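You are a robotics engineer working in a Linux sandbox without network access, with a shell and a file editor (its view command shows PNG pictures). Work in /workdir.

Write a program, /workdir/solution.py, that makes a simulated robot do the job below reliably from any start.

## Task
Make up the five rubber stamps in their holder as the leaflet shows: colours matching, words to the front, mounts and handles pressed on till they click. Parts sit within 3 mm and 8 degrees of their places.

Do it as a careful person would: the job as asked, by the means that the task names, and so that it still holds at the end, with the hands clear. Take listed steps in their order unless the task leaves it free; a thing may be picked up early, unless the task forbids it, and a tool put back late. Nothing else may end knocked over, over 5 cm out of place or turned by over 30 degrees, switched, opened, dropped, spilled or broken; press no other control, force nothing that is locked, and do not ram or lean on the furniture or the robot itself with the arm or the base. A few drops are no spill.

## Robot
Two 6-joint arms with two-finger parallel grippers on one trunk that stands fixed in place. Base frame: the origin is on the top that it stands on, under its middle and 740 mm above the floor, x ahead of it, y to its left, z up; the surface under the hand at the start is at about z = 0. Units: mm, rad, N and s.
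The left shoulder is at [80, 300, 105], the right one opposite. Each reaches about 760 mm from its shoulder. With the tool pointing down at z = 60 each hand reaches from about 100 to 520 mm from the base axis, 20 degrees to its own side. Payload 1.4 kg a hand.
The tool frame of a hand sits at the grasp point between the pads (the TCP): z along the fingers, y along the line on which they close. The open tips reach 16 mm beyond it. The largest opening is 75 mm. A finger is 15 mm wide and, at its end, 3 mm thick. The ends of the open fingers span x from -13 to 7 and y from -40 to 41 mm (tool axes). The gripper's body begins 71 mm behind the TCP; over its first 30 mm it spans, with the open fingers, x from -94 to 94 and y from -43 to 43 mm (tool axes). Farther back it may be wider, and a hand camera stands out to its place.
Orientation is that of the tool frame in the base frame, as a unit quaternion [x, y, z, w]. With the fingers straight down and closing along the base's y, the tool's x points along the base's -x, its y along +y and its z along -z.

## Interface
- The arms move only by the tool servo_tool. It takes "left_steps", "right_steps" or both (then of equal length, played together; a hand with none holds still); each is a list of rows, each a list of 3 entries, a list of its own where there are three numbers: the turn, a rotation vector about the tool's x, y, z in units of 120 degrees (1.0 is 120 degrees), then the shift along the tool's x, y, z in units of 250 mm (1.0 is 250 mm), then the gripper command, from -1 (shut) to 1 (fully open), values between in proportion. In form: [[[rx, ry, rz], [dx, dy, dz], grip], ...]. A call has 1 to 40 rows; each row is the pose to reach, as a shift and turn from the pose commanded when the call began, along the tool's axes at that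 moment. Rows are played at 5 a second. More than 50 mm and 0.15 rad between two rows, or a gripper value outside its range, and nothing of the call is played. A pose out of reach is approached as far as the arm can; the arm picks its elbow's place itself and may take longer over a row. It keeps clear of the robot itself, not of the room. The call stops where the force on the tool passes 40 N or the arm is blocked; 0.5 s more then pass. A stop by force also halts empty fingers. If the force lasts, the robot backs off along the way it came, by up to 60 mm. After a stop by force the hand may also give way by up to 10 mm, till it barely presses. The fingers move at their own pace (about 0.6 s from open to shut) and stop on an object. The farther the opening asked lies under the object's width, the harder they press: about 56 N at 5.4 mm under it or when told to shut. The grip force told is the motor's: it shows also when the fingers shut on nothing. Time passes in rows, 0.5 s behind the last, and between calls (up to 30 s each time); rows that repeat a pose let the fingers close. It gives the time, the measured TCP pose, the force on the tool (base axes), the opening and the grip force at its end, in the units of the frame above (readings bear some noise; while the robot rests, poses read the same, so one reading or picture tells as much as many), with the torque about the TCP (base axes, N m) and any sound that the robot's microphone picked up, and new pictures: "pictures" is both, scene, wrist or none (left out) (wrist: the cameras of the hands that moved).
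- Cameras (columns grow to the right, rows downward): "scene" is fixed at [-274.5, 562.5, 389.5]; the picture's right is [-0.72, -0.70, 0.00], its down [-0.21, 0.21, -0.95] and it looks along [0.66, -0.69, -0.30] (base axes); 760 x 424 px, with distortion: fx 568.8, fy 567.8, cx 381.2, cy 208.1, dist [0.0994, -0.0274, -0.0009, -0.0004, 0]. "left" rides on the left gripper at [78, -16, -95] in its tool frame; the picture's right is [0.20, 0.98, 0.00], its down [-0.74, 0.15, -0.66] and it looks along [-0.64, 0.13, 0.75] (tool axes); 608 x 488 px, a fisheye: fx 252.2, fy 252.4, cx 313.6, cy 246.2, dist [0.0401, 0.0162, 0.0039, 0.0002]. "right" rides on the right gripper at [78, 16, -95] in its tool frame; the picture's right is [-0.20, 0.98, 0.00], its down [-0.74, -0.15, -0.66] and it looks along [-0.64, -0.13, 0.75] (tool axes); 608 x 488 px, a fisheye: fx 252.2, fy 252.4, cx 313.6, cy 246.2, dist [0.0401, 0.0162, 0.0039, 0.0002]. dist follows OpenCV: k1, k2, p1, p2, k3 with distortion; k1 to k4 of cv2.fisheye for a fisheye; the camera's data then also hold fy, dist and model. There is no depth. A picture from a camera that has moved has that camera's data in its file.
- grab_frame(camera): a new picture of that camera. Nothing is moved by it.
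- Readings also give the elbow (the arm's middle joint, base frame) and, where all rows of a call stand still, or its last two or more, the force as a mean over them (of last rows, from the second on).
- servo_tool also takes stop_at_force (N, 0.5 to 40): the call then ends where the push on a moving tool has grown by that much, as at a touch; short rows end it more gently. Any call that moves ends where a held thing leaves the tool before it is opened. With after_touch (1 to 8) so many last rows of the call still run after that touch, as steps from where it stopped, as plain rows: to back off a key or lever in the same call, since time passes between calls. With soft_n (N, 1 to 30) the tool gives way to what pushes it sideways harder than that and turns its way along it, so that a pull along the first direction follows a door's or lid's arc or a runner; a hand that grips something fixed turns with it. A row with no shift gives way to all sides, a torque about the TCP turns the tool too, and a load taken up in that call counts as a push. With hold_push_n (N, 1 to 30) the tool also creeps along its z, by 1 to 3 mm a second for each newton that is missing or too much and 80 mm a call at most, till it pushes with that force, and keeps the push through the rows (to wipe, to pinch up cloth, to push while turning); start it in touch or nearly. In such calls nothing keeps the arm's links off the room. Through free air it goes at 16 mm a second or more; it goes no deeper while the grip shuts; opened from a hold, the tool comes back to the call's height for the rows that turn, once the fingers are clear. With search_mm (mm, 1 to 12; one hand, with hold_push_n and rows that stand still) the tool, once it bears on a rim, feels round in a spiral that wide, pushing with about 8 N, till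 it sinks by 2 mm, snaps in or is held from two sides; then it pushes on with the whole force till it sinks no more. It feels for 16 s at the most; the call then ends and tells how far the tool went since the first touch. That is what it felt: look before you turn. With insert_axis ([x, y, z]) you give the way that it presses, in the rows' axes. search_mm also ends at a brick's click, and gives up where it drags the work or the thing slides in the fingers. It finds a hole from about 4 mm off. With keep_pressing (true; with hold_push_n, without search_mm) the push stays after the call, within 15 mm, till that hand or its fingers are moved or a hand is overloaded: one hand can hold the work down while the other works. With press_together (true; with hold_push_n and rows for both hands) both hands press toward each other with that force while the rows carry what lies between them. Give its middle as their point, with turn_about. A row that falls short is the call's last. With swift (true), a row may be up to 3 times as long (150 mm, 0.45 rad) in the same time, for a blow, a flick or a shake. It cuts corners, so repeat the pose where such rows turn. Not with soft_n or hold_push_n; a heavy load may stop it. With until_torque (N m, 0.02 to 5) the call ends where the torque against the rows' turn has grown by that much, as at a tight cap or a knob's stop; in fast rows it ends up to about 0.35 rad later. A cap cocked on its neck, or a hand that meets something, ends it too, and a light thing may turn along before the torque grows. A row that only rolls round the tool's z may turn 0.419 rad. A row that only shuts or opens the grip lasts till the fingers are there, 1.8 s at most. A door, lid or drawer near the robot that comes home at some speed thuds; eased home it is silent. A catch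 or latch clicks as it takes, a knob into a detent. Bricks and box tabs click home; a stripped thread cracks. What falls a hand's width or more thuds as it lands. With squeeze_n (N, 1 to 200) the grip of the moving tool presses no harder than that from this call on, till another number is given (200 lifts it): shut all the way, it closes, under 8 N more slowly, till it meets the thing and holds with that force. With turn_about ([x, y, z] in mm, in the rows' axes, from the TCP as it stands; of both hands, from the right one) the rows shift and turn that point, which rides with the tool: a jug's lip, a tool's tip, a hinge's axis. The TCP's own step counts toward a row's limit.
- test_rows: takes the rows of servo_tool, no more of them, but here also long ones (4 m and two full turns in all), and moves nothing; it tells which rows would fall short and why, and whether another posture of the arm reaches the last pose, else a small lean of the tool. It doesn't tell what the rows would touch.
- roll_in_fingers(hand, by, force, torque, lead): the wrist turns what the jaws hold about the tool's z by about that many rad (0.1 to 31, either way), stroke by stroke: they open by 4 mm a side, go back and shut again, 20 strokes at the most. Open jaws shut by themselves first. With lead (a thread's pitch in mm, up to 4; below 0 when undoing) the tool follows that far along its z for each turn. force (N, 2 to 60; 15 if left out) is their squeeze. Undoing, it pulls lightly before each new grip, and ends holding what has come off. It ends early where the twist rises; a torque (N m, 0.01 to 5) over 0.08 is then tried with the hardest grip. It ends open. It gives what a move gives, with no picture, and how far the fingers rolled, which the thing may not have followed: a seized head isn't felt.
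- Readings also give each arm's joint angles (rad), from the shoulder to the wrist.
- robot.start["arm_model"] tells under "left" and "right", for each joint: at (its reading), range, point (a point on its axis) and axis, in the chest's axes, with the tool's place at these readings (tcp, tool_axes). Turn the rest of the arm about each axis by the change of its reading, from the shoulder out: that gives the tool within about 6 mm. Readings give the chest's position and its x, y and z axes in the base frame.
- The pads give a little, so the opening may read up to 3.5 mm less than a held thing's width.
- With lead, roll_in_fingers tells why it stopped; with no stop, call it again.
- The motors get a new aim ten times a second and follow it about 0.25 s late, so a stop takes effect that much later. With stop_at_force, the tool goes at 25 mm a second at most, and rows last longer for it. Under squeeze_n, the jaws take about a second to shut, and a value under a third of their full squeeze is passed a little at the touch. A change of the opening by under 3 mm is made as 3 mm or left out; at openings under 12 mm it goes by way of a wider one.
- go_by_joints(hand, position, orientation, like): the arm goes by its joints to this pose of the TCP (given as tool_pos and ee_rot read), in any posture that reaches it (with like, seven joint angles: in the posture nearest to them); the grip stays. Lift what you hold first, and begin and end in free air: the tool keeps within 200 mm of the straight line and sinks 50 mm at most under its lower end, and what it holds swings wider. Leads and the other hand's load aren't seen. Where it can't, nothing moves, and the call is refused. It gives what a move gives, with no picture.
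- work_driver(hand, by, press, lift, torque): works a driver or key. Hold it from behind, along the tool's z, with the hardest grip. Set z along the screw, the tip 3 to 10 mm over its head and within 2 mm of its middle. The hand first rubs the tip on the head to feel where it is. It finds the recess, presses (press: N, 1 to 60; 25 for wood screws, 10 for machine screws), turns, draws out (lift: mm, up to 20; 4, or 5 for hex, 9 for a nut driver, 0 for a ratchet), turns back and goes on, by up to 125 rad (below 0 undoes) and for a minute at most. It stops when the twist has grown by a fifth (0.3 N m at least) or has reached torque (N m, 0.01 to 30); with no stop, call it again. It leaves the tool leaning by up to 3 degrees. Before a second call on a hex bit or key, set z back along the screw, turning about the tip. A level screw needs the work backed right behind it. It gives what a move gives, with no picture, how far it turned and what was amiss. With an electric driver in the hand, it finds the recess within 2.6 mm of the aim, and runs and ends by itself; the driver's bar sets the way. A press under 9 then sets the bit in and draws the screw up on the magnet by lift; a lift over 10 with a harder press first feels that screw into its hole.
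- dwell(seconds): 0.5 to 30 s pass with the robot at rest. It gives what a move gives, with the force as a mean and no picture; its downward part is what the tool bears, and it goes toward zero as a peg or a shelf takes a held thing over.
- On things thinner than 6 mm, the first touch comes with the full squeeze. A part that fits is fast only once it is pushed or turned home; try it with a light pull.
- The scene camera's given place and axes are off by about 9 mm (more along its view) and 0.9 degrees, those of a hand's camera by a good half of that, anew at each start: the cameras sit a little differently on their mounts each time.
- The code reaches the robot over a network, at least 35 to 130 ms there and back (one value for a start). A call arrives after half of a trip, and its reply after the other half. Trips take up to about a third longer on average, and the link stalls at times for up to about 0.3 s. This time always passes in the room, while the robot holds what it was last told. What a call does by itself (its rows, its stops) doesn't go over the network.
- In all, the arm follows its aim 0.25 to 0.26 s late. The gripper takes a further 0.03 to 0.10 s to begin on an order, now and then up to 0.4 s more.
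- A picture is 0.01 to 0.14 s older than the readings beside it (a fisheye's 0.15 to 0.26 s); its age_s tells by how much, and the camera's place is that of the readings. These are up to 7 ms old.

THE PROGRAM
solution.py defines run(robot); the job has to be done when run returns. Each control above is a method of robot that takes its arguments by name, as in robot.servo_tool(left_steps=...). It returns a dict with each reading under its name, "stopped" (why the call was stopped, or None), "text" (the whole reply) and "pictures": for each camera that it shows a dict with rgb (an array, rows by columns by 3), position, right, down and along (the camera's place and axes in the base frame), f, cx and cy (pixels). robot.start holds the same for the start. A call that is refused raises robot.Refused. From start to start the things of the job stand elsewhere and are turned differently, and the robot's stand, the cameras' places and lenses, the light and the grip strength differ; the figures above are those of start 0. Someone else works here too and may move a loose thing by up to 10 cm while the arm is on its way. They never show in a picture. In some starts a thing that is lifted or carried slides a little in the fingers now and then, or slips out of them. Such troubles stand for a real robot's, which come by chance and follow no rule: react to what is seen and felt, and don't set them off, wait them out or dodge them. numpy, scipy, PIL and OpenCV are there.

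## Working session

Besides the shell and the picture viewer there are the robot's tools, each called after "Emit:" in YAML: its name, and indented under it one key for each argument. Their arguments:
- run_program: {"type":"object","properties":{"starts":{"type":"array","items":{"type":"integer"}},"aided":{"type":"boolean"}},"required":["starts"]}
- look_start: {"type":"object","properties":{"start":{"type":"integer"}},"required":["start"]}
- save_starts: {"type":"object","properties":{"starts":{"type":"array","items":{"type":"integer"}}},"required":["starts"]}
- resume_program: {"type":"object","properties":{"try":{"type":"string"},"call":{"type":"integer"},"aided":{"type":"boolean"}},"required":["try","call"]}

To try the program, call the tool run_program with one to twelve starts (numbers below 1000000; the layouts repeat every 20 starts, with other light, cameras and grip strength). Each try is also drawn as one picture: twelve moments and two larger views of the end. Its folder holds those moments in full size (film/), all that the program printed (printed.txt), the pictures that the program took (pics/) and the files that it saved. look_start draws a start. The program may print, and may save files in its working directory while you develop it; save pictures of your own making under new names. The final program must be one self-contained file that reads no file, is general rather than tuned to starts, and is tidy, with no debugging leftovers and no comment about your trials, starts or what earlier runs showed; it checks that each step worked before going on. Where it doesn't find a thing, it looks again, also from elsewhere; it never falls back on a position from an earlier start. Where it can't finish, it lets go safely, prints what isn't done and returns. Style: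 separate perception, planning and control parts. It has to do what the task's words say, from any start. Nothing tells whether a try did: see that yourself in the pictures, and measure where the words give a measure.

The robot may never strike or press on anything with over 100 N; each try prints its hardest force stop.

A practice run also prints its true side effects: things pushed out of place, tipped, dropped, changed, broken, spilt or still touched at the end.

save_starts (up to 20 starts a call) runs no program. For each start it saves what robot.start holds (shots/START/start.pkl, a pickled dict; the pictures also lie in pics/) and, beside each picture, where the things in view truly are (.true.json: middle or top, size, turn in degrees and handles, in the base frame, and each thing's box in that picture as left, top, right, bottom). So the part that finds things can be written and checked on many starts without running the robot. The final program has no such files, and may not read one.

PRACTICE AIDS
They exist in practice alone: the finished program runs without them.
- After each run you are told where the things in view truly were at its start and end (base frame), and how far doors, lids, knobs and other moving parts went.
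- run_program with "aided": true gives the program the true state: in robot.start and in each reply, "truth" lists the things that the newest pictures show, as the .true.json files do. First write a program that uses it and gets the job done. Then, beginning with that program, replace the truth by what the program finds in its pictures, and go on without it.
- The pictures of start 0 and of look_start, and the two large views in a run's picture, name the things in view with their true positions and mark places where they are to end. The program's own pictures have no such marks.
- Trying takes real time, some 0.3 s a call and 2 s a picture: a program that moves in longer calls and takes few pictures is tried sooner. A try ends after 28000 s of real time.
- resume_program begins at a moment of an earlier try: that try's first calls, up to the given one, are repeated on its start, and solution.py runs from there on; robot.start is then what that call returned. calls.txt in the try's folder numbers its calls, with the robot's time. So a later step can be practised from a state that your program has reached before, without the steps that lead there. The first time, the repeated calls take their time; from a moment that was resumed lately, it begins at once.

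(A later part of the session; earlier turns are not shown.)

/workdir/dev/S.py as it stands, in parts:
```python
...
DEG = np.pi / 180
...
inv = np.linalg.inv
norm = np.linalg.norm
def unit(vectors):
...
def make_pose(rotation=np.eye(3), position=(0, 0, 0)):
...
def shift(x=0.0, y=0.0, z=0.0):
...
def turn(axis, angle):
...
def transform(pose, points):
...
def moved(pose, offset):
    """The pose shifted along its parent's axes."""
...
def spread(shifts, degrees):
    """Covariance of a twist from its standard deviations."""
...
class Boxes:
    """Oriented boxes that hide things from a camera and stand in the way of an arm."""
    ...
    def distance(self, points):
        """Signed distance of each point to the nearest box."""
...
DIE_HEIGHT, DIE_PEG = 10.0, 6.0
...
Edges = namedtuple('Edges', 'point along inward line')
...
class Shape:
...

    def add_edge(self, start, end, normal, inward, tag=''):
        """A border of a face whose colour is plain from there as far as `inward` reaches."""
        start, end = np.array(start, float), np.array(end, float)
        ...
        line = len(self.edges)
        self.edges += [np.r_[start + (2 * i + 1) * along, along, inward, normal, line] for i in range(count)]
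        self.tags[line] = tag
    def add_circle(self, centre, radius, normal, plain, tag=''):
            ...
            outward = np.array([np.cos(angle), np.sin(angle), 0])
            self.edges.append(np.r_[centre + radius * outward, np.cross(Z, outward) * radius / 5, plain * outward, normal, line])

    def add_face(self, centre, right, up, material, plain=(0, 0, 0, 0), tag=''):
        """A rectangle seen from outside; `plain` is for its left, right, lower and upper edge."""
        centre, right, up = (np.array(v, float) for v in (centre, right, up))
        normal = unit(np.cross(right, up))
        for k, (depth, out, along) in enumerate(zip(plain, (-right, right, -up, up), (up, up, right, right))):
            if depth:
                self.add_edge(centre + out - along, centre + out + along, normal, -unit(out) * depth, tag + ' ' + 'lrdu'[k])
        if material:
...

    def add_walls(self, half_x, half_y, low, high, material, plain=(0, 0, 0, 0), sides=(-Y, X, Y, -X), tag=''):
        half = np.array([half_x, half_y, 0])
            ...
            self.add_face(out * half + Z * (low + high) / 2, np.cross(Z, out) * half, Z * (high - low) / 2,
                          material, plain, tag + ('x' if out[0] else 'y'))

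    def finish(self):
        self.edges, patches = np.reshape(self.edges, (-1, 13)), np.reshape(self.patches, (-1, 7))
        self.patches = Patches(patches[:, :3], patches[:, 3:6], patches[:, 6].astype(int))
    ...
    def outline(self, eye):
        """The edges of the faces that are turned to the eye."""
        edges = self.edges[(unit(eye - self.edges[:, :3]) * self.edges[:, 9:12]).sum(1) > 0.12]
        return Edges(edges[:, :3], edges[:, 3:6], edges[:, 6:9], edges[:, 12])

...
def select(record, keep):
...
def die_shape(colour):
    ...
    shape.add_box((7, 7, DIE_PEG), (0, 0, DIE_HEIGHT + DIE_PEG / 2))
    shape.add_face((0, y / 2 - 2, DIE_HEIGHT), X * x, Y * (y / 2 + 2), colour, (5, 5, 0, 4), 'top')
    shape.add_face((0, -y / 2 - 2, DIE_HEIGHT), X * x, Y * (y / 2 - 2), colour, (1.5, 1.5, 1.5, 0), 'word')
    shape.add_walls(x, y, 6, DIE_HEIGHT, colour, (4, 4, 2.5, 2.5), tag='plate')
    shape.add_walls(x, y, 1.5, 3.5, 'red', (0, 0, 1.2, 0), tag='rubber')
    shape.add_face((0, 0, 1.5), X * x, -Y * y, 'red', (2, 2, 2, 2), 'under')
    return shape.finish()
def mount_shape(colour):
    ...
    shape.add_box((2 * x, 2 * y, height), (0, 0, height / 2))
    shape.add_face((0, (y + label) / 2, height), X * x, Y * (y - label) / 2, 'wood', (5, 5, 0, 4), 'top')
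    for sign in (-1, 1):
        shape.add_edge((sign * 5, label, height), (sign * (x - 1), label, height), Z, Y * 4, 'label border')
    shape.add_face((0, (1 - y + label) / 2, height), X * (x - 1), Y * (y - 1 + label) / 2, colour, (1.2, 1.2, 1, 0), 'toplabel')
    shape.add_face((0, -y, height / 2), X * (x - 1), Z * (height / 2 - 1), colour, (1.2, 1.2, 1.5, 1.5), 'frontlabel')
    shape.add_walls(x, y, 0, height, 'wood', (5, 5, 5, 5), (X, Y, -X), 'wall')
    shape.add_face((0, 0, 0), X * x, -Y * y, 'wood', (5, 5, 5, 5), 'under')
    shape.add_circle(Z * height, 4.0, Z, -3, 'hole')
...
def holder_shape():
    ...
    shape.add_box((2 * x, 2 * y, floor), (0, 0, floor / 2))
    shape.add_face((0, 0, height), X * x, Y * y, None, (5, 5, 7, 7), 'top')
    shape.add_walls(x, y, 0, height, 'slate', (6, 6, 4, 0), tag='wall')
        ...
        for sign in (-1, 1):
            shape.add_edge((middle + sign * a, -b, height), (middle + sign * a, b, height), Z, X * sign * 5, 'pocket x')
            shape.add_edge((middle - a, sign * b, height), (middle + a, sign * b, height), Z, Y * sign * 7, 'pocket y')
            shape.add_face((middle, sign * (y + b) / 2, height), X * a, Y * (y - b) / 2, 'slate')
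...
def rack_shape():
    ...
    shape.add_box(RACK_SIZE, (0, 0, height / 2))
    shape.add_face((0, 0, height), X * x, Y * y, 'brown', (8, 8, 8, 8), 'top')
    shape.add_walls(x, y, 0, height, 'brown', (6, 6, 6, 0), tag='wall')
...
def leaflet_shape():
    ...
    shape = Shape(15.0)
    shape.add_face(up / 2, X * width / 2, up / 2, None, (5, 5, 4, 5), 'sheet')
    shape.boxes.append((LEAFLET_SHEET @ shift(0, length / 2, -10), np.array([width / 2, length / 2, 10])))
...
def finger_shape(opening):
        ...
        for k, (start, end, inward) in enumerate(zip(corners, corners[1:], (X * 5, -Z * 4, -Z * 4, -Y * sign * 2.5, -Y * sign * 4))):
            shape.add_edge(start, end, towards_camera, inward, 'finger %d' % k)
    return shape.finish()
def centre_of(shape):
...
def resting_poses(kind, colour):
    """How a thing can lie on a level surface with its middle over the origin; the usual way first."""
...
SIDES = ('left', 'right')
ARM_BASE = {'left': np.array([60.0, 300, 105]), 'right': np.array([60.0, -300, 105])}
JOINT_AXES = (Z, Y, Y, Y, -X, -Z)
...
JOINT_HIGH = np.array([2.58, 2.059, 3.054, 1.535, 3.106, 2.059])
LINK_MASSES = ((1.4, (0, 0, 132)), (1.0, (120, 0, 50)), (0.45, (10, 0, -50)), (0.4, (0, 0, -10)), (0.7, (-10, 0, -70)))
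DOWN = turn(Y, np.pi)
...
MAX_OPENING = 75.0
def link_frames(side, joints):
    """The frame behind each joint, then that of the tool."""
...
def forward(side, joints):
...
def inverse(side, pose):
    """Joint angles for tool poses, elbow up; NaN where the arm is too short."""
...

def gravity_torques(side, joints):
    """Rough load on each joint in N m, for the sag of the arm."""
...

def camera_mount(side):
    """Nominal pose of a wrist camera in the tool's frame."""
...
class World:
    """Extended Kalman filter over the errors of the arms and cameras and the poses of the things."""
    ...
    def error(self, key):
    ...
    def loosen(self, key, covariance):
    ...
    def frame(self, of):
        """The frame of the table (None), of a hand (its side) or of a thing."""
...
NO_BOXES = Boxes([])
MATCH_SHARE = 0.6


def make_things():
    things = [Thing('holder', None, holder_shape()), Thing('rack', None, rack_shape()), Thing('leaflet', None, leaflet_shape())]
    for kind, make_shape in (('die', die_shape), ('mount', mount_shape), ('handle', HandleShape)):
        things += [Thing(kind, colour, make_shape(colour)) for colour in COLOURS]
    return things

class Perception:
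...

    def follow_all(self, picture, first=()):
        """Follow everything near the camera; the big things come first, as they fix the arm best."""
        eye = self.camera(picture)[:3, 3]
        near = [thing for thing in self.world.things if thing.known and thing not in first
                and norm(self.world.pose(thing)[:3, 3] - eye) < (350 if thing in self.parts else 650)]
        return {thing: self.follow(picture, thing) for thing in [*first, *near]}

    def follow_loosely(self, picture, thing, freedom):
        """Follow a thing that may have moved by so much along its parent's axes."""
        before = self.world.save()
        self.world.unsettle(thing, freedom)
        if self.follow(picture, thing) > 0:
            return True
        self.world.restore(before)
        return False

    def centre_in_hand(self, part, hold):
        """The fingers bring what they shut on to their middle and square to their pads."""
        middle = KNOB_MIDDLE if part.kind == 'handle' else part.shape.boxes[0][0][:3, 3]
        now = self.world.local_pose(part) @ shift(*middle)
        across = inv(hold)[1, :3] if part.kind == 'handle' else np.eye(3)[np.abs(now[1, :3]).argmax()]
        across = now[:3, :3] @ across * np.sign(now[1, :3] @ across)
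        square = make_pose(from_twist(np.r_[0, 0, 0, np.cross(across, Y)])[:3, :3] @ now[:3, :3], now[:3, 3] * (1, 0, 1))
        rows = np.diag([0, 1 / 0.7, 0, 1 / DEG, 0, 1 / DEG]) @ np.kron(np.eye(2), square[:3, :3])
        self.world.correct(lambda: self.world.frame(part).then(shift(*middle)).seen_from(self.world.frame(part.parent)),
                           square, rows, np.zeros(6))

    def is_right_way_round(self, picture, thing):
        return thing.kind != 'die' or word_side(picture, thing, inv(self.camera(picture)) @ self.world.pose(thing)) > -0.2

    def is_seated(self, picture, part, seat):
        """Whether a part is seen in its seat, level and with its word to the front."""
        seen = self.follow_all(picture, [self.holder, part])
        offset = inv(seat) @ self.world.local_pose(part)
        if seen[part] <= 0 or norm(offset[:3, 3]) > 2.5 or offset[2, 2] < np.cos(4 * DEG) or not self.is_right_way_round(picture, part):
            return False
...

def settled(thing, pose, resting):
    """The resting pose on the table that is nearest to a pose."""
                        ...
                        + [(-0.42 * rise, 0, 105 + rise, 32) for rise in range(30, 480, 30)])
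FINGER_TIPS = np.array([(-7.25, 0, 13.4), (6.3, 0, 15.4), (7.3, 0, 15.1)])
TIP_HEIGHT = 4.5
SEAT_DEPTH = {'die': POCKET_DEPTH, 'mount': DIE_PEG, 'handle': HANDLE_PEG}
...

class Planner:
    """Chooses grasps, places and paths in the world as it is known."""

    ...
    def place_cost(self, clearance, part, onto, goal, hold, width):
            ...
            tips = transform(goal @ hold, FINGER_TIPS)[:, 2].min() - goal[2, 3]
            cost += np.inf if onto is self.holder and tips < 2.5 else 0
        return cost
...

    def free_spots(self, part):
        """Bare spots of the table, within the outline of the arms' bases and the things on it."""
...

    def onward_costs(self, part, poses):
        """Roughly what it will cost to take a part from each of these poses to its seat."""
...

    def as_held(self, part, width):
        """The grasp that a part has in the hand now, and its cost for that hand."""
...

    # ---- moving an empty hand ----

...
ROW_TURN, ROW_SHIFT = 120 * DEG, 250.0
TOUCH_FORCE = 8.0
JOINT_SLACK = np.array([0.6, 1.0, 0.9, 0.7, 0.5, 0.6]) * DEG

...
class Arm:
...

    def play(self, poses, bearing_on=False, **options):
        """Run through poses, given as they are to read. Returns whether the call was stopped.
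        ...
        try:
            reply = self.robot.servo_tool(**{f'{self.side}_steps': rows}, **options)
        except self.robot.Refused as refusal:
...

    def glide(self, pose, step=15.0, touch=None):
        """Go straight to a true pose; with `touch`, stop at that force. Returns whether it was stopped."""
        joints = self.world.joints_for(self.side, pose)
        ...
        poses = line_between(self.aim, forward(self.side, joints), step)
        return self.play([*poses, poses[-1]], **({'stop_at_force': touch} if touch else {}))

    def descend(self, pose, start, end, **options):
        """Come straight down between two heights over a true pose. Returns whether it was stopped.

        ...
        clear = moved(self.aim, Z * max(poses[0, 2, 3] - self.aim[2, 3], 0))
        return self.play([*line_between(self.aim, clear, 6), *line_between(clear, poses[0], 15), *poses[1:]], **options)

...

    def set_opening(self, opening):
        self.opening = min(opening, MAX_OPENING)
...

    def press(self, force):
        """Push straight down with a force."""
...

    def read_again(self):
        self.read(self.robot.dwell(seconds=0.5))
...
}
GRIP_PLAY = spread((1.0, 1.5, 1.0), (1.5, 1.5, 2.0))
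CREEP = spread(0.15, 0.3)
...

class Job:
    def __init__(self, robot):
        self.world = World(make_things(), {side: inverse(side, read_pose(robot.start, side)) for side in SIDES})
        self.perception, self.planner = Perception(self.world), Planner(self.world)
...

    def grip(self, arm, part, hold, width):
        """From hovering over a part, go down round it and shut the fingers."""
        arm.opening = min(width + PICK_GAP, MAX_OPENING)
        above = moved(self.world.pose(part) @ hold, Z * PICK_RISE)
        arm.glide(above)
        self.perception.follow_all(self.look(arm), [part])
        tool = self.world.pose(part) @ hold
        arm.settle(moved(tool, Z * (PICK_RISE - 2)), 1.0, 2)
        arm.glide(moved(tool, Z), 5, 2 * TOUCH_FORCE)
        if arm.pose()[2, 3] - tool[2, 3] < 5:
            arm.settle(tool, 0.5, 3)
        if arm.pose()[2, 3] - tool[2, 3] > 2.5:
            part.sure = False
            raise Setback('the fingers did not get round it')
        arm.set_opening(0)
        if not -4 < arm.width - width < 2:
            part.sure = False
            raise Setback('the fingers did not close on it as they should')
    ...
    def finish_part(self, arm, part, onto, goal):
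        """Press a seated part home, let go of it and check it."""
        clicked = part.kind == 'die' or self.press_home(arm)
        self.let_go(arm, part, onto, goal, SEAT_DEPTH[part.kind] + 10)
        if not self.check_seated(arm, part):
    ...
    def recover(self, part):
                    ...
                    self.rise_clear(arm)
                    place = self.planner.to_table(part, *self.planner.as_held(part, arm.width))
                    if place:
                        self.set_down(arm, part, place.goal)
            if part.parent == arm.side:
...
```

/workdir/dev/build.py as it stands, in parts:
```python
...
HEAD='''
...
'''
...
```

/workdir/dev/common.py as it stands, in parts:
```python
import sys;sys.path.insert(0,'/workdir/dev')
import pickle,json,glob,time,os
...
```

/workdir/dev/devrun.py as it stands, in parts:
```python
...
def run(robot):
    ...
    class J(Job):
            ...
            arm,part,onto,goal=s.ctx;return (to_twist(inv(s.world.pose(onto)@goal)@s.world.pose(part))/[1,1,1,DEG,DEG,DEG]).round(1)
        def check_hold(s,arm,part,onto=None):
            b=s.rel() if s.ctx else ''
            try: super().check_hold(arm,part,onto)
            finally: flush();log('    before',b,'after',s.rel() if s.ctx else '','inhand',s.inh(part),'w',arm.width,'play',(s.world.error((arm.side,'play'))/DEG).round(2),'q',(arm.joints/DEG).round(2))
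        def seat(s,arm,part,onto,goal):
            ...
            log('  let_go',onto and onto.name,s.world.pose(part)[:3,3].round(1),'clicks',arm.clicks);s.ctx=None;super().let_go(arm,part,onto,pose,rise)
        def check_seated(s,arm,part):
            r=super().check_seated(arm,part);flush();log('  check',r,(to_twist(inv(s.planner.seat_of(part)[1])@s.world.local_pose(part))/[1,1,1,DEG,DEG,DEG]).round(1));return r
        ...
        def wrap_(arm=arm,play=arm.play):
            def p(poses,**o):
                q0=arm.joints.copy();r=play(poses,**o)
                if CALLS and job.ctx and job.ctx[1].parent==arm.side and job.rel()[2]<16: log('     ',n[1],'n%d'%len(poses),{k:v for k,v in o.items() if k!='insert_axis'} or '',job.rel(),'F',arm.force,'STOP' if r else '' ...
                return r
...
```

```bash
cd /workdir; cp -r src src_v1; cat > /tmp/e1.py <<'EOF'
import sys,re; sys.path.insert(0,'/workdir/dev')
from ed import *
# ---- shapes
edit('b_shapes',
('''    def add_edge(self, start, end, normal, inward, tag=''):
        """A border of a face whose colour is plain from there as far as `inward` reaches."""''',
'''    def add_edge(self, start, end, normal, inward, twin=(0, 0, 0), tag=''):
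        """A border of a face whose colour is plain from there as far as `inward` reaches.

        `twin` is the normal of a face of the same colour beyond it: the border shows only while that is out of sight.
        """'''),
("along, along, inward, normal, line] for i","along, along, inward, normal, twin, line] for i"),
("plain * outward, normal, line])","plain * outward, normal, 0 * Z, line])"),
('''plain=(0, 0, 0, 0), tag=''):
        """A rectangle seen from outside; `plain` is for its left, right, lower and upper edge."""''',
'''plain=(0, 0, 0, 0), twins=(0, 0, 0, 0), tag=''):
        """A rectangle seen from outside; `plain` and `twins` are for its left, right, lower and upper edge."""'''),
("for k, (depth, out, along) in enumerate(zip(plain, (-right,","for k, (depth, twin, out, along) in enumerate(zip(plain, twins, (-right,"),
("-unit(out) * depth, tag + ","-unit(out) * depth, twin * unit(out), tag + "),
("plain=(0, 0, 0, 0), sides=(-Y, X, Y, -X), tag=''):","plain=(0, 0, 0, 0), twins=(0, 0, 0, 0), sides=(-Y, X, Y, -X), tag=''):"),
("material, plain, tag + (","material, plain, twins, tag + ("),
("np.reshape(self.edges, (-1, 13))","np.reshape(self.edges, (-1, 16))"),
('''        edges = self.edges[(unit(eye - self.edges[:, :3]) * self.edges[:, 9:12]).sum(1) > 0.12]
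        return Edges(edges[:, :3], edges[:, 3:6], edges[:, 6:9], edges[:, 12])''',
'''        point, along, inward, normal, twin, line = np.hsplit(self.edges, (3, 6, 9, 12, 15))
        sight = unit(eye - point)
        return select(Edges(point, along, inward, line[:, 0]), ((sight * normal).sum(1) > 0.12) & ((sight * twin).sum(1) < 0.05))'''),
("(5, 5, 0, 4), 'top')\n    shape.add_face((0, -y / 2 - 2","(5, 5, 0, 4), (1, 1, 1, 1), 'top')\n    shape.add_face((0, -y / 2 - 2"),
("(1.5, 1.5, 1.5, 0), 'word')","(1.5, 1.5, 1.5, 0), (1, 1, 1, 1), 'word')"),
("shape.add_walls(x, y, 6, DIE_HEIGHT, colour, (4, 4, 2.5, 2.5), tag='plate')","shape.add_walls(x, y, 5.6, DIE_HEIGHT, colour, (4, 4, 2.5, 2.5), (1, 1, 0, 1), tag='plate')"),
("'wood', (5, 5, 0, 4), 'top')","'wood', (5, 5, 0, 4), tag='top')"),
("Z, Y * 4, 'label border')","Z, Y * 4, tag='label border')"),
("(1.2, 1.2, 1, 0), 'toplabel')","(1.2, 1.2, 1, 0), tag='toplabel')"),
("1.5, 1.5), 'frontlabel')","1.5, 1.5), tag='frontlabel')"),
("(5, 5, 5, 5), (X, Y, -X), 'wall')","(5, 5, 5, 5), sides=(X, Y, -X), tag='wall')"),
("(5, 5, 5, 5), 'under')","(5, 5, 5, 5), tag='under')"),
("(2, 2, 2, 2), 'under')","(2, 2, 2, 2), tag='under')"),
("(5, 5, 7, 7), 'top')","(5, 5, 7, 7), tag='top')"),
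("X * sign * 5, 'pocket x')","X * sign * 5, tag='pocket x')"),
("Y * sign * 7, 'pocket y')","Y * sign * 7, tag='pocket y')"),
("(8, 8, 8, 8), 'top')","(8, 8, 8, 8), tag='top')"),
("(5, 5, 4, 5), 'sheet')","(5, 5, 4, 5), tag='sheet')"),
("inward, 'finger %d' % k)","inward, tag='finger %d' % k)"),
)
# ---- kinematics
between('c_kinematics','def gravity_torques','def camera_mount','''def load_torques(frames, points):
    """The torque on each joint, in N m, for each N that pulls each of the points down."""
    origins = np.stack([frame[..., :3, 3] for frame in frames[:6]], -2)
    axes = np.stack([frame[..., :3, :3] @ axis for frame, axis in zip(frames, JOINT_AXES)], -2)
    levers = (points[..., :, None, :] - origins[..., None, :, :]) / 1000
    return levers[..., 0] * axes[..., None, :, 1] - levers[..., 1] * axes[..., None, :, 0]


def gravity_torques(side, joints):
    """Rough load on each joint in N m, for the sag of the arm."""
    frames = link_frames(side, joints)
    centres = np.stack([frame[..., :3, :3] @ centre + frame[..., :3, 3] for frame, centre in zip(frames[1:], LINK_CENTRES)], -2)
    return LINK_WEIGHTS @ np.tril(load_torques(frames, centres), 1)


''')
edit('c_kinematics',("LINK_MASSES = ((1.4, (0, 0, 132)), (1.0, (120, 0, 50)), (0.45, (10, 0, -50)), (0.4, (0, 0, -10)), (0.7, (-10, 0, -70)))",
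'''JOINT_STIFFNESS = np.array([80.0, 80, 80, 11, 10, 10])
LINK_WEIGHTS = np.array([13.7, 9.8, 4.4, 3.9, 6.9])
LINK_CENTRES = ((0, 0, 132), (120, 0, 50), (10, 0, -50), (0, 0, -10), (-10, 0, -70))'''))
# ---- planning
edit('g_planning',
("FINGER_TIPS = np.array([(-7.25, 0, 13.4), (6.3, 0, 15.4), (7.3, 0, 15.1)])\nTIP_HEIGHT = 4.5","FINGER_TIPS = np.array([(-7.3, 0, 16.6), (7.3, 0, 16.6)])\nTIP_HEIGHT = 4.8"),
("tips < 2.5 else 0","tips < 3.5 else 0"),
('''class Planner:
''','''class Search:
    """Where to try next for an opening that may lie a little off where it is seen."""

    STEP, CAPTURE, SCATTER = 0.2, 0.75, 0.6
    SPOTS = np.moveaxis(np.mgrid[-22:23, -22:23], 0, -1) * STEP

    def __init__(self, doubt):
        self.belief = (1 + (norm(self.SPOTS, axis=-1) / doubt) ** 2 / 4) ** -3

    def best(self):
        return self.SPOTS.reshape(-1, 2)[cv2.GaussianBlur(self.belief, (0, 0), self.SCATTER / self.STEP).argmax()]

    def rule_out(self, spot):
        self.belief *= 1 - 0.9 / (1 + (norm(self.SPOTS - spot, axis=-1) / self.CAPTURE) ** 6)


class Planner:
'''))
between('g_planning','    def free_spots(self, part):','    def onward_costs','''    def free_places(self, part):
        """Level poses on bare table, within the outline of the arms' bases and the things on it, and their costs."""
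        others = [thing for thing in self.world.things if thing.known and thing is not part]
        corners = [self.world.pose(thing)[:2, 3] for thing in others] + [base[:2] for base in ARM_BASE.values()]
        spots = np.array([(x, y, 0.0) for x in range(130, 480, 28) for y in range(-560, 300, 28)])
        room = Boxes(self.world.boxes([part])).distance(spots + 10 * Z)
        keep = (Delaunay(corners).find_simplex(spots[:, :2]) >= 0) & (room > 48)
        costs = (np.maximum(80 - room, 0) / 20) ** 2 + sum(norm(spots - self.world.middle(thing), axis=1) for thing in (part, self.holder)) / 400
        best = np.flatnonzero(keep)[np.argsort(costs[keep])[:60]]
        places = make_pose(position=spots[best])[:, None] @ turn(Z, np.arange(0, 360, 30) * DEG)
        return places.reshape(-1, 4, 4), np.repeat(costs[best], 12) + STAGING_COST

    def to_table(self, part, grasps, costs):
        """The best place to set a part down so that it can be taken to its seat from there."""
        (places, cost), here = self.free_places(part), self.world.pose(part)
        if not len(places):
            return None
        usual, *others = resting_poses(part.kind, part.colour)
        best = self.cheapest(part, grasps, costs, None, places @ usual, cost + self.onward_costs(part, places @ usual))
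        for rest in others if not best and here[2, 2] < 0.5 else ():
            if abs(rest[2, 2]) < 0.1 and rest[2, :3] @ here[2, :3] < 0.9:
                turned = self.cheapest(part, grasps, costs, None, places @ rest, cost + 60 + rest[2, 3])
                best = min(filter(None, (best, turned)), key=lambda transfer: transfer.cost, default=None)
        return best

    def out_of_hand(self, part, width):
        """A place to leave the part in the hand: lying as usual if that can be, else as it hangs."""
        hold, (places, cost) = inv(self.world.local_pose(part)), self.free_places(part)
        grasps, costs = Grasps(hold[None], np.array([width]), np.zeros(1)), {part.parent: np.zeros(1)}
        points = np.r_[corner_points(part.shape), transform(hold, FINGER_TIPS + 1.5 * Z)]
        for pose in (resting_poses(part.kind, part.colour)[0], self.world.pose(part)):
            pose = moved(pose, -transform(pose, centre_of(part.shape)))
            goals = places @ moved(pose, -Z * transform(pose, points)[:, 2].min())
            best = self.cheapest(part, grasps, costs, None, goals, cost)
            if best:
                return best.goal
        return None

''')
between('g_planning','    def as_held','    # ---- moving an empty hand','')
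# ---- perception
between('f_perception','    def follow_all','    def centre_in_hand','''    def follow_all(self, picture, first=()):
        """Follow everything near the camera; the big things come first, as they fix the arm best."""
        eye = self.camera(picture)[:3, 3]
        near = [thing for thing in self.world.things if thing.known and thing not in first
                and norm(self.world.pose(thing)[:3, 3] - eye) < (350 if thing in self.parts else 650)]
        seen = {}
        for thing in [*first, *near]:
            seen[thing] = self.follow(picture, thing)
            if seen[thing] < 0 and thing in first and thing.parent not in SIDES:
                seen[thing] = self.follow_loosely(picture, thing, SHOVE * (thing.parent is None))
        return seen

    def follow_loosely(self, picture, thing, freedom):
        """Follow a thing that may have moved by so much along its parent's axes, with less trust in the arm."""
        before = self.world.save()
        self.world.unsettle(thing, freedom)
        self.world.loosen((picture.side, 'play'), 9 * World.ARM_ERRORS['play'])
        support = self.follow(picture, thing)
        if support <= 0:
            self.world.restore(before)
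        return support

    def follow_held(self, picture, part, creep):
        """Follow a part in the fingers. It counts as having slid only if that suits the picture clearly better."""
        before, outcomes = self.world.save(), []
        for freedom, handicap in ((creep, 0), (SLIDE, 3.5)):
            self.world.restore(before)
            self.world.unsettle(part, freedom)
            support = self.follow(picture, part)
            outcomes.append((support - handicap * (support > 0), support, self.world.save()))
        _, support, after = max(outcomes, key=lambda outcome: (outcome[1] > 0, outcome[0]))
        self.world.restore(after if support > 0 else before)
        return support

''')
edit('f_perception',("MATCH_SHARE = 0.6\n",'''MATCH_SHARE = 0.6
# How a thing may have moved on the table, and between the fingers.
NUDGE = spread((0.4, 0.4, 0), (0, 0, 0.15))
SHOVE = spread((5, 5, 0), (0, 0, 2))
GRIP_PLAY = spread((0.4, 1.5, 0.4), (1.5, 0.5, 2.0))
CREEP = spread(0.07, 0.15)
SLIDE = spread((3.5, 0.7, 3.5), (1.5, 7, 1.5))
'''))
# ---- arm
edit('h_control',("TOUCH_FORCE = 8.0\n",""),
("def play(self, poses, bearing_on=False, **options):","def play(self, poses, bearing_on=False):"),
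("rows}, **options)","rows})"),
('''step=15.0, touch=None):
        """Go straight to a true pose; with `touch`, stop at that force. Returns whether it was stopped."""''','''step=15.0):
        """Go straight to a true pose."""'''),
("        return self.play([*poses, poses[-1]], **({'stop_at_force': touch} if touch else {}))","        self.play([*poses, poses[-1]])"),
('''end, **options):
        """Come straight down between two heights over a true pose. Returns whether it was stopped.''','''end, bearing_on=False):
        """Come straight down between two heights over a true pose.'''),
("        return self.play([*line_between(self.aim, clear, 6), *line_between(clear, poses[0], 15), *poses[1:]], **options)","        self.play([*line_between(self.aim, clear, 6), *line_between(clear, poses[0], 15), *poses[1:]], bearing_on)"),
)
between('h_control','    def settle','    def set_opening','')
between('h_control','    def press(self','    def read_again','''    def press(self, point):
        """Push straight down at a point, harder and harder until something clicks, then ease off.

        The joints are springs: each is aimed beyond its place by as much as its share of the load asks.
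        """
        rest, force = inverse(self.side, self.aim), 0
        give = load_torques(self.world.true_frames(self.side, self.joints), point[None])[0] / JOINT_STIFFNESS
        for harder in PRESS_FORCES:
            forces, force = np.r_[np.arange(force + 4, harder, 4), harder, harder, harder], harder
            if self.play(forward(self.side, rest + give * forces[:, None]), bearing_on=True):
                return
            if self.clicks:
                break
        self.play(forward(self.side, rest + give * np.c_[[2 * force / 3, force / 3, 0, -1, -1]]), bearing_on=True)

''')
edit('h_control',("JOINT_SLACK = ","PRESS_FORCES = (18, 23, 27, 31)\nJOINT_SLACK = "))
# ---- job
between('i_job','GRIP_PLAY = ','\n\nclass Job','''# For each round of tries at a seat: how far off the opening may be, and the number of tries.
SEARCH_ROUNDS = ((0.5, 6), (0.9, 9), (1.4, 14))
''')
between('i_job','    def grip(self','        if not -4 < arm.width','''    def grip(self, arm, part, hold, width):
        """From hovering over a part, go down round it and shut the fingers."""
        def tool():
            return self.world.pose(part) @ hold

        arm.opening = min(width + PICK_GAP, MAX_OPENING)
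        arm.glide(moved(tool(), Z * (PICK_RISE + 4)))
        arm.descend(tool(), PICK_RISE + 2, PICK_RISE - 2)
        if self.perception.follow_all(self.look(arm), [part])[part] < 0:
            part.sure = False
            raise Setback('it has moved')
        arm.descend(tool(), PICK_RISE + 2, 0, bearing_on=True)
        if arm.pose()[2, 3] - tool()[2, 3] > 2.5:
            part.sure = False
            raise Setback('the fingers did not get round it')
        arm.set_opening(0)
''')
between('i_job','    def check_hold','    def check_seated','''    def check_hold(self, arm, part, onto=None, creep=CREEP):
        """See how a part sits in the fingers now, and where the thing under it is."""
        picture = self.look(arm)
        if self.perception.follow_held(picture, part, creep) < 0:
            raise Setback('it sits askew in the fingers')
        self.world.unsettle(self.holder, NUDGE)
        if self.perception.follow_all(picture, [self.holder], [part])[self.holder] <= 0 and onto is not None:
            self.holder.sure = False
            raise Setback('the holder is not where it was')

    def set_down(self, arm, part, goal):
        """Put the part in the hand on the table."""
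        def tool():
            return goal @ inv(self.world.local_pose(part))

        self.travel(arm, approach(tool(), PICK_RISE)[0])
        with suppress(Setback):
            self.check_hold(arm, part)
        arm.glide(moved(tool(), Z * PICK_RISE))
        arm.descend(tool(), 10, 6)
        arm.descend(tool(), 10, -1.5, bearing_on=True)
        self.let_go(arm, part, None, settled(part, self.world.pose(part), resting_poses(part.kind, part.colour)), PICK_RISE)

    # ---- seating ----

    def seat(self, arm, part, onto, goal):
        """Lower the part in the hand into its pocket, onto its peg or into its hole, by light touches."""
        depth = SEAT_DEPTH[part.kind]

        def tool(spot=(0, 0)):
            return self.world.pose(onto) @ goal @ shift(*spot) @ inv(self.world.local_pose(part))

        def touch(spot):
            arm.descend(tool(spot), depth + 3, -1.5, bearing_on=True)
            return (inv(self.world.pose(onto) @ goal) @ self.world.pose(part))[:3, 3]

        self.travel(arm, approach(tool(), depth + 10)[0])
        self.check_hold(arm, part, onto)
        arm.glide(moved(tool(), Z * (depth + 10)))
        for number, (doubt, tries) in enumerate(SEARCH_ROUNDS):
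            for _ in range(2):
                arm.descend(tool(), depth + 7, depth + 3)
            self.check_hold(arm, part, onto, CREEP * (1 + 50 * number))
            search, drift, deep = Search(doubt), np.zeros(2), depth - 2.7
            if part.kind == 'die':
                deep = min(touch((1.6, 1.6))[2] - 1.7, 2.8)
            for count in range(tries):
                spot = search.best()
                reached = touch(spot - drift)
                if reached[2] < deep:
                    return
                search.rule_out(reached[:2])
                drift += (reached[:2] - spot) / (count + 2)
        raise Setback('it does not go in')

''')
edit('i_job',("        clicked = part.kind == 'die' or self.press_home(arm)\n","        if part.kind != 'die':\n            arm.press(self.world.middle(part))\n        clicked = part.kind == 'die' or arm.clicks > 0\n"),
('''                    place = self.planner.to_table(part, *self.planner.as_held(part, arm.width))
                    if place:
                        self.set_down(arm, part, place.goal)''','''                    goal = self.planner.out_of_hand(part, arm.width)
                    if goal is not None:
                        self.set_down(arm, part, goal)'''))
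edit('f_perception',("def follow_all(self, picture, first=()):","def follow_all(self, picture, first=(), leave_out=()):"),
("if thing.known and thing not in first\n","if thing.known and thing not in (*first, *leave_out)\n"),(" and thing in first and thing.parent not in SIDES:"," and thing in first:"))
edit('/workdir/dev/devrun.py',("def check_hold(s,arm,part,onto=None):","def check_hold(s,arm,part,onto=None,*a):"),("super().check_hold(arm,part,onto)","super().check_hold(arm,part,onto,*a)"),
("def p(poses,**o):\n                q0=arm.joints.copy();r=play(poses,**o)","def p(poses,bearing_on=False):\n                r=play(poses,bearing_on)"),
("if CALLS and job.ctx and job.ctx[1].parent==arm.side and job.rel()[2]<16: log('     ',n[1],'n%d'%len(poses),{k:v for k,v in o.items() if k!='insert_axis'} or '',job.rel()","if CALLS and bearing_on and job.ctx and job.ctx[1].parent==arm.side: log('     ',n[1],job.rel()"),
(",'play',(s.world.error((arm.side,'play'))/DEG).round(2),'q',(arm.joints/DEG).round(2))",")"))
EOF
python /tmp/e1.py && python dev/build.py && cd dev && cat common.py | head -50 && python - <<'EOF'
import S,numpy as np
import importlib.util,glob
src=''.join(open(f).read() for f in sorted(glob.glob('/workdir/src_v1/[a-c]_*.py')));g={};exec(src,g)
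q=np.array([[.1,.4,1.3,.2,1.4,.3],[.5,.9,1.0,.5,1.7,-.3]])
print(S.gravity_torques('right',q).round(2),g['gravity_torques']('right',q).round(2),S.gravity_torques('right',q[0]).round(2))
EOF
printf "import sys; sys.path.insert(0,'/workdir/dev')\nfrom devrun import run\n" > /workdir/solution.py
```

```text
import sys;sys.path.insert(0,'/workdir/dev')
import pickle,json,glob,time,os
from S import *
import S
np.set_printoptions(precision=2,suppress=True,linewidth=200)
WORD=dict(received='blue',urgent='red',copy='green',paid='yellow',void='white')
def truth(start):
    d={}
    for f in glob.glob(f'/workdir/shots/{start%20}/pics/*.true.json'):
        for t in json.load(open(f))['things']: d[t['name']]=t
    out={}
    for n,t in d.items():
        w=n.split();c=t['centre'];M=shift(c[0],c[1],0)@turn(Z,t['yaw']*DEG)
        if w[-1]=='holder': out['holder']=M
        elif w[-1]=='die': out[w[0]+' die']=M
        elif w[-1]=='mount': out[WORD[w[0]]+' mount']=M
        elif w[-1]=='handle':
            if t['tilt']<10: out[w[0]+' handle']=M@shift(z=6)
            else: out['lying']=(w[0],np.array(c),t['yaw'])
    for k,c in enumerate(('red','yellow','white','blue','green')):
        if c+' handle' in out and ('rack' not in out or c=='white'): out['rack']=out[c+' handle']@shift(-(k-2)*62,0,-6)
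    return out
def draw(pic,fits,scale=2,gain=True):
    im=pic.rgb[:380,:,::-1];im=np.clip(im*max(1,min(4,170/np.percentile(im,85))),0,255).astype(np.uint8)
    im=cv2.resize(im,None,fx=scale,fy=scale,interpolation=cv2.INTER_CUBIC)
    for f in fits:
        e,px,n,off,res,c=f.detail
        for p,r,cc in zip(px+n*(off-res)[:,None],res,c):
            cv2.circle(im,tuple(np.int32(((p+.5)*scale-.5)*16)),14,(0,255,0) if abs(r)<.9 and cc>.02 else (255,0,255),-1,16,4)
    return im[::-1,::-1].copy()
def grid(ims,cols,out='/workdir/pics/m.png'):
    ims=list(ims)
    while len(ims)%cols: ims.append(ims[0]*0)
    cv2.imwrite(out,np.vstack([np.hstack(ims[i:i+cols]) for i in range(0,len(ims),cols)]))
def newthings():
    t=[Thing('holder','',holder_shape()),Thing('rack','',rack_shape())]
    for c in COLOURS: t+=[Thing('die',c,die_shape(c)),Thing('mount',c,mount_shape(c)),Thing('handle',c,HandleShape(c))]
    return t

def start_of(s): return pickle.load(open(f'/workdir/shots/{s%20}/start.pkl','rb'))
def read_joints(r,side): return inverse(side,make_pose(Rotation.from_quat(r[side+'_ee_rot']).as_matrix(),r[side+'_tool_pos']))
def new_world(s): st=start_of(s);return World(make_things(),{h:read_joints(st,h) for h in SIDES})
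SHOW=np.array([(200,230,245),(255,80,0),(0,0,255),(0,170,0),(0,220,255),(255,255,255),(90,160,220),(30,70,130),(200,150,130),(120,70,60),(0,0,0)],np.uint8)
def classes(pic):
    e=evidence(pic.colour[:380,:,None],np.arange(len(MATERIALS)));im=SHOW[e.argmax(-1)];im[e.max(-1)<0]=(255,0,255);im[pic.usable[:380]==0]=90
    return im[::-1,::-1].copy()
[[ 0.    9.76  6.48  1.44  0.04 -0.02]
 [ 0.   12.7   6.11  1.02 -0.06  0.02]] [[ 0.    9.76  6.48  1.44  0.04 -0.02]
 [ 0.   12.71  6.11  1.02 -0.06  0.02]] [ 0.    9.76  6.48  1.44  0.04 -0.02]
```

Emit:
run_program:
  starts: [8,1]

```text
start 8: the program ran to its end; ended at 1215 s after 661 calls; force stops 0; side effects: none; picture: runs/015_start8/film.png
truly, at the start (base frame, mm): stamp holder middle [313.0, -199.0, 10.0], turned -90.0 degrees; blue stamp die middle [198.0, -47.0, 8.0], turned 48.0 degrees; red stamp die middle [476.0, 103.0, 8.0], turned -69.0 degrees; green stamp die middle [189.0, -210.0, 8.0], turned 125.0 degrees; yellow stamp die middle [273.0, 101.0, 8.0], turned 129.0 degrees; white stamp die middle [426.0, 213.0, 8.0], turned 116.0 degrees; received stamp mount middle [529.0, -459.0, 9.0], turned -125.0 degrees; blue stamp handle middle [409.0, -340.0, 35.0], turned -95.0 degrees; urgent stamp mount middle [401.0, -573.0, 9.0], turned -82.0 degrees; red stamp handle middle [426.0, -155.0, 35.0], turned -95.0 degrees; copy stamp mount middle [244.0, -513.0, 9.0], turned -69.0 degrees; green stamp handle middle [403.0, -402.0, 35.0], turned -95.0 degrees; paid stamp mount middle [441.0, -475.0, 9.0], turned -56.0 degrees; yellow stamp handle middle [421.0, -217.0, 35.0], turned -95.0 degrees; void stamp mount middle [307.0, -551.0, 9.0], turned -84.0 degrees; white stamp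 handle middle [415.0, -278.0, 35.0], turned -95.0 degrees
truly, at the end (base frame, mm): stamp holder middle [313.0, -199.0, 10.0], turned -90.0 degrees; blue stamp die middle [312.0, -72.0, 24.0], turned -90.0 degrees; red stamp die middle [312.0, -146.0, 24.0], turned -90.0 degrees; green stamp die middle [312.0, -214.0, 24.0], turned -90.0 degrees; yellow stamp die middle [314.0, -278.0, 24.0], turned -90.0 degrees; white stamp die middle [314.0, -337.0, 24.0], turned -90.0 degrees; received stamp mount middle [312.0, -72.0, 35.0], turned -90.0 degrees; blue stamp handle middle [312.0, -72.0, 63.0], turned -120.0 degrees; urgent stamp mount middle [312.0, -146.0, 35.0], turned -89.0 degrees; red stamp handle middle [312.0, -146.0, 63.0], turned -89.0 degrees; copy stamp mount middle [312.0, -214.0, 35.0], turned -90.0 degrees; green stamp handle middle [312.0, -214.0, 63.0], turned -45.0 degrees; paid stamp mount middle [314.0, -278.0, 35.0], turned -89.0 degrees; yellow stamp handle middle [314.0, -278.0, 63.0], turned -104.0 degrees; void stamp mount middle [314.0, -337.0, 35.0], turned -90.0 degrees; white stamp handle middle [314.0, -337.0, 63.0], turned -60.0 degrees
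blue mount: a move was refused: the rows must be a list of 1 to 40 entries
red mount: it does not go in
white handle: it has moved
All five stamps are made up.
real 641 calls 660 looks 117

start 1: the program ran to its end; ended at 738 s after 421 calls; force stops 0; side effects: none; picture: runs/015_start1/film.png
truly, at the start (base frame, mm): stamp holder middle [278.0, -125.0, 10.0], turned -44.0 degrees; blue stamp die middle [71.0, 161.0, 8.0], turned 164.0 degrees; red stamp die middle [153.0, -158.0, 8.0], turned 45.0 degrees; green stamp die middle [360.0, 64.0, 8.0], turned 122.0 degrees; yellow stamp die middle [185.0, 75.0, 8.0], turned 139.0 degrees; white stamp die middle [291.0, 213.0, 8.0], turned 5.0 degrees; received stamp mount middle [587.0, -197.0, 9.0], turned -53.0 degrees; blue stamp handle middle [406.0, -77.0, 35.0], turned -46.0 degrees; urgent stamp mount middle [657.0, -321.0, 9.0], turned -63.0 degrees; red stamp handle middle [277.0, 57.0, 35.0], turned -46.0 degrees; copy stamp mount middle [479.0, -391.0, 9.0], turned -16.0 degrees; green stamp handle middle [449.0, -121.0, 35.0], turned -46.0 degrees; paid stamp mount middle [475.0, -253.0, 9.0], turned -111.0 degrees; yellow stamp handle middle [320.0, 12.0, 35.0], turned -46.0 degrees; void stamp mount middle [532.0, -500.0, 9.0], turned -29.0 degrees; white stamp handle middle [363.0, -32.0, 35.0], turned -46.0 degrees
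truly, at the end (base frame, mm): stamp holder middle [278.0, -125.0, 10.0], turned -44.0 degrees; blue stamp die middle [71.0, 161.0, 8.0], turned 164.0 degrees; red stamp die middle [240.0, -89.0, 24.0], turned -44.0 degrees; green stamp die middle [289.0, -135.0, 24.0], turned -44.0 degrees; yellow stamp die middle [335.0, -179.0, 24.0], turned -44.0 degrees; white stamp die middle [291.0, 213.0, 8.0], turned 5.0 degrees; received stamp mount middle [587.0, -197.0, 9.0], turned -53.0 degrees; blue stamp handle middle [404.0, -79.0, 35.0], turned -43.0 degrees; urgent stamp mount middle [657.0, -321.0, 9.0], turned -63.0 degrees; red stamp handle middle [268.0, 47.0, 35.0], turned -42.0 degrees; copy stamp mount middle [289.0, -135.0, 35.0], turned -44.0 degrees; green stamp handle middle [289.0, -135.0, 63.0], turned -27.0 degrees; paid stamp mount middle [335.0, -179.0, 35.0], turned -44.0 degrees; yellow stamp handle middle [335.0, -179.0, 63.0], turned -72.0 degrees; void stamp mount middle [532.0, -500.0, 9.0], turned -29.0 degrees; white stamp handle middle [359.0, -37.0, 35.0], turned -43.0 degrees
blue die: the fingers did not get round it
blue die: the fingers did not get round it
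blue die: the fingers did not get round it
blue die: the fingers did not get round it
white die: no hand can take it
white die: no hand can take it
white die: no hand can take it
white die: no hand can take it
blue die: the fingers did not get round it
blue die: the fingers did not get round it
blue die: the fingers did not get round it
blue die: the fingers did not get round it
white die: no hand can take it
white die: no hand can take it
white die: no hand can take it
white die: no hand can take it
red mount: no hand can take it
red mount: no hand can take it
red mount: no hand can take it
red mount: no hand can take it
red mount: no hand can take it
red mount: no hand can take it
red mount: no hand can take it
red mount: no hand can take it
Not done: blue die, white die, blue mount, red mount, white mount, blue handle, red handle, white handle
real 375 calls 421 looks 80
```

```bash
cd /workdir/runs; cat > /workdir/dev/brief.py <<'EOF'
import sys,re
for run in sys.argv[1:]:
    print('#',run);cur=None
    def out():
        if cur: print(cur['h'],cur.get('g',''),'pecks',cur['p'],'z',' '.join(cur['z'][-7:]),cur.get('c',''),cur.get('s',''))
    for l in open(f'/workdir/runs/{run}/log.txt'):
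        l=l.rstrip()
        if l.startswith('=='): out();w=l.split();cur=dict(h='%s %s r%s'%(w[1],w[2],w[-1]),p=0,z=[],ph=0)
        elif l.startswith('survey'): out();cur=cur and dict(h='  ..',p=0,z=[],ph=0);print(l[:330])
        elif l.startswith('END'): out();cur=None;print(l)
        elif not cur: continue
        elif l.startswith('  grip '): cur['g']=l.split()[1][0]+' '+re.search(r'lean \d+',l)[0]
        elif re.match(r' +\d+ \[',l) and not cur['ph']: cur['p']+=1;cur['z'].append(l.split('[')[1].split()[2])
        elif l.startswith('  seated'): cur['ph']=1
        elif l.startswith('  let_go None'): cur['c']='staged'
        elif l.startswith('  check'): cur['c']=re.sub(' +',' ',l[8:])
        elif 'SETBACK' in l: cur['s']='!! '+' '.join(l.split()[4:])
EOF
python /workdir/dev/brief.py 015_start8 015_start1
```

```text
# 015_start8
survey leaflet 3.08 [ 605. -198.] -93; red die [110, 111, 112, 110] d6 a1; white die [61, 21, 5, 1] d6 a-1; white mount [134, 133, 137, 131] d6 a1 [('left', [-0.0, 0.6, 0.3, 0.0, 0.3, 2.0]), ('right', [0.2, 0.4, -0.1, -4.7, -0.2, 2.7])] {'left': 8, 'right': 7}
blue die r70 r lean 0 pecks 2 z 3.6 0.6 True [-0.2 -0.3 0.2 0.1 -0.1 -0.4] 
red die r101 l lean 22 pecks 5 z 4.3 5.3 4.6 3.6 2. True [-0.1 0.1 -0.1 -0.1 -0. 0.1] 
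green die r134 r lean 0 pecks 2 z 3.2 -0.8 True [ 0. 0.3 0.1 -0. 0.2 -0.3] 
yellow die r164 r lean 10 pecks 2 z 3.3 -0.3 True [ 0.1 0.3 -0. -0.1 -0. -0.2] 
white die r191 l lean 0 pecks 0 z  staged 
white die r212 r lean 0 pecks 3 z 3.8 3. 1.1 True [ 0.1 -0.3 0. -0. 0. 0.3] 
blue mount r236 r lean 20 pecks 0 z  staged 
blue mount r260 r lean 0 pecks 0 z   !! a move was refused: the rows must be a list of 1 to 40 entries
blue mount r268 r lean 0 pecks 3 z 5.1 5. 0.6 True [-0.1 -0.1 -0.1 -0.1 -0.1 0.5] 
red mount r298 r lean 7 pecks 30 z 8.7 4.2 8.2 8.8 3.9 8.5 -21.2 staged !! it does not go in
red mount r391 r lean 0 pecks 8 z 8.2 3.7 8.2 3.7 8.2 8.2 3.3 True [-0.1 0.2 0.1 -0.2 -0. 0.4] 
green mount r435 r lean 0 pecks 2 z 5.1 0.4 True [-0.1 0.1 -0.1 -0.1 0. -0.4] 
yellow mount r462 r lean 7 pecks 1 z 0.7 True [-0.7 -0.5 -0.1 0.1 -0.6 0.3] 
white mount r490 r lean 0 pecks 1 z 0. True [ 0.1 0.1 -0. -0.1 0.1 0.4] 
blue handle r514 r lean 7 pecks 1 z 2.2 True [ -0.2 -0.1 -0. -0.1 -0.3 150. ] 
red handle r539 r lean 7 pecks 1 z 1.9 True [ -0.1 -0.1 0. 0.4 0.3 -180. ] 
green handle r562 r lean 7 pecks 1 z 0.9 True [ -0. 0.1 0.1 0.3 0. -135. ] 
yellow handle r584 r lean 7 pecks 1 z 2.7 True [ -0.5 0.6 0.2 0.2 0.6 165. ] 
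white handle r609 r lean 7 pecks 0 z   !! it has moved
white handle r615 r lean 7 pecks 1 z 1. True [ 0.3 0.1 0.2 -0.4 -0.2 -150. ] 
END real 641 calls 660 looks 117
# 015_start1
survey leaflet 2.48 [546.  72.] -45 [('left', [-0.9, 0.0, 0.3, -4.3, -1.0, 1.4]), ('right', [0.1, -0.1, -0.1, 4.2, -1.0, -2.0])] {'left': 8, 'right': 7}
blue die r71 r lean 0 pecks 0 z   !! the fingers did not get round it
blue die r88 r lean 0 pecks 0 z   !! the fingers did not get round it
blue die r102 r lean 0 pecks 0 z   !! the fingers did not get round it
blue die r115 r lean 0 pecks 0 z   !! the fingers did not get round it
red die r129 r lean 0 pecks 2 z 3.2 -0.1 True [ 0.4 -0.2 0. 0.1 0.1 0.5] 
green die r154 r lean 0 pecks 2 z 4. 0. True [ 0.1 0.1 0. -0.1 0.2 0. ] 
yellow die r185 r lean 0 pecks 2 z 3.7 0.2 True [-0.1 0.2 -0.1 -0.2 0. 0.3] 
white die r211  pecks 0 z   !! no hand can take it
white die r222  pecks 0 z   !! no hand can take it
white die r222  pecks 0 z   !! no hand can take it
white die r222  pecks 0 z   !! no hand can take it
blue die r223 r lean 0 pecks 0 z   !! the fingers did not get round it
blue die r234 r lean 0 pecks 0 z   !! the fingers did not get round it
blue die r247 r lean 0 pecks 0 z   !! the fingers did not get round it
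blue die r260 r lean 0 pecks 0 z   !! the fingers did not get round it
white die r273  pecks 0 z   !! no hand can take it
white die r273  pecks 0 z   !! no hand can take it
white die r273  pecks 0 z   !! no hand can take it
white die r274  pecks 0 z   !! no hand can take it
red mount r274  pecks 0 z   !! no hand can take it
red mount r279  pecks 0 z   !! no hand can take it
red mount r279  pecks 0 z   !! no hand can take it
red mount r280  pecks 0 z   !! no hand can take it
green mount r280 r lean 0 pecks 1 z 0.3 True [-0.3 0.1 -0. -0. 0. -0.2] 
yellow mount r304 r lean 0 pecks 1 z 1.3 True [-0.3 0.3 0.2 -0.1 -0.1 0.2] 
red mount r328  pecks 0 z   !! no hand can take it
red mount r329  pecks 0 z   !! no hand can take it
red mount r329  pecks 0 z   !! no hand can take it
red mount r329  pecks 0 z   !! no hand can take it
green handle r329 r lean 0 pecks 1 z 1.6 True [ 0.2 0.1 0.1 0.4 0.4 15. ] 
yellow handle r352 r lean 1 pecks 1 z 2.2 True [ 0.2 -0. 0.2 0.1 0.3 -30. ] 
END real 375 calls 421 looks 80
```

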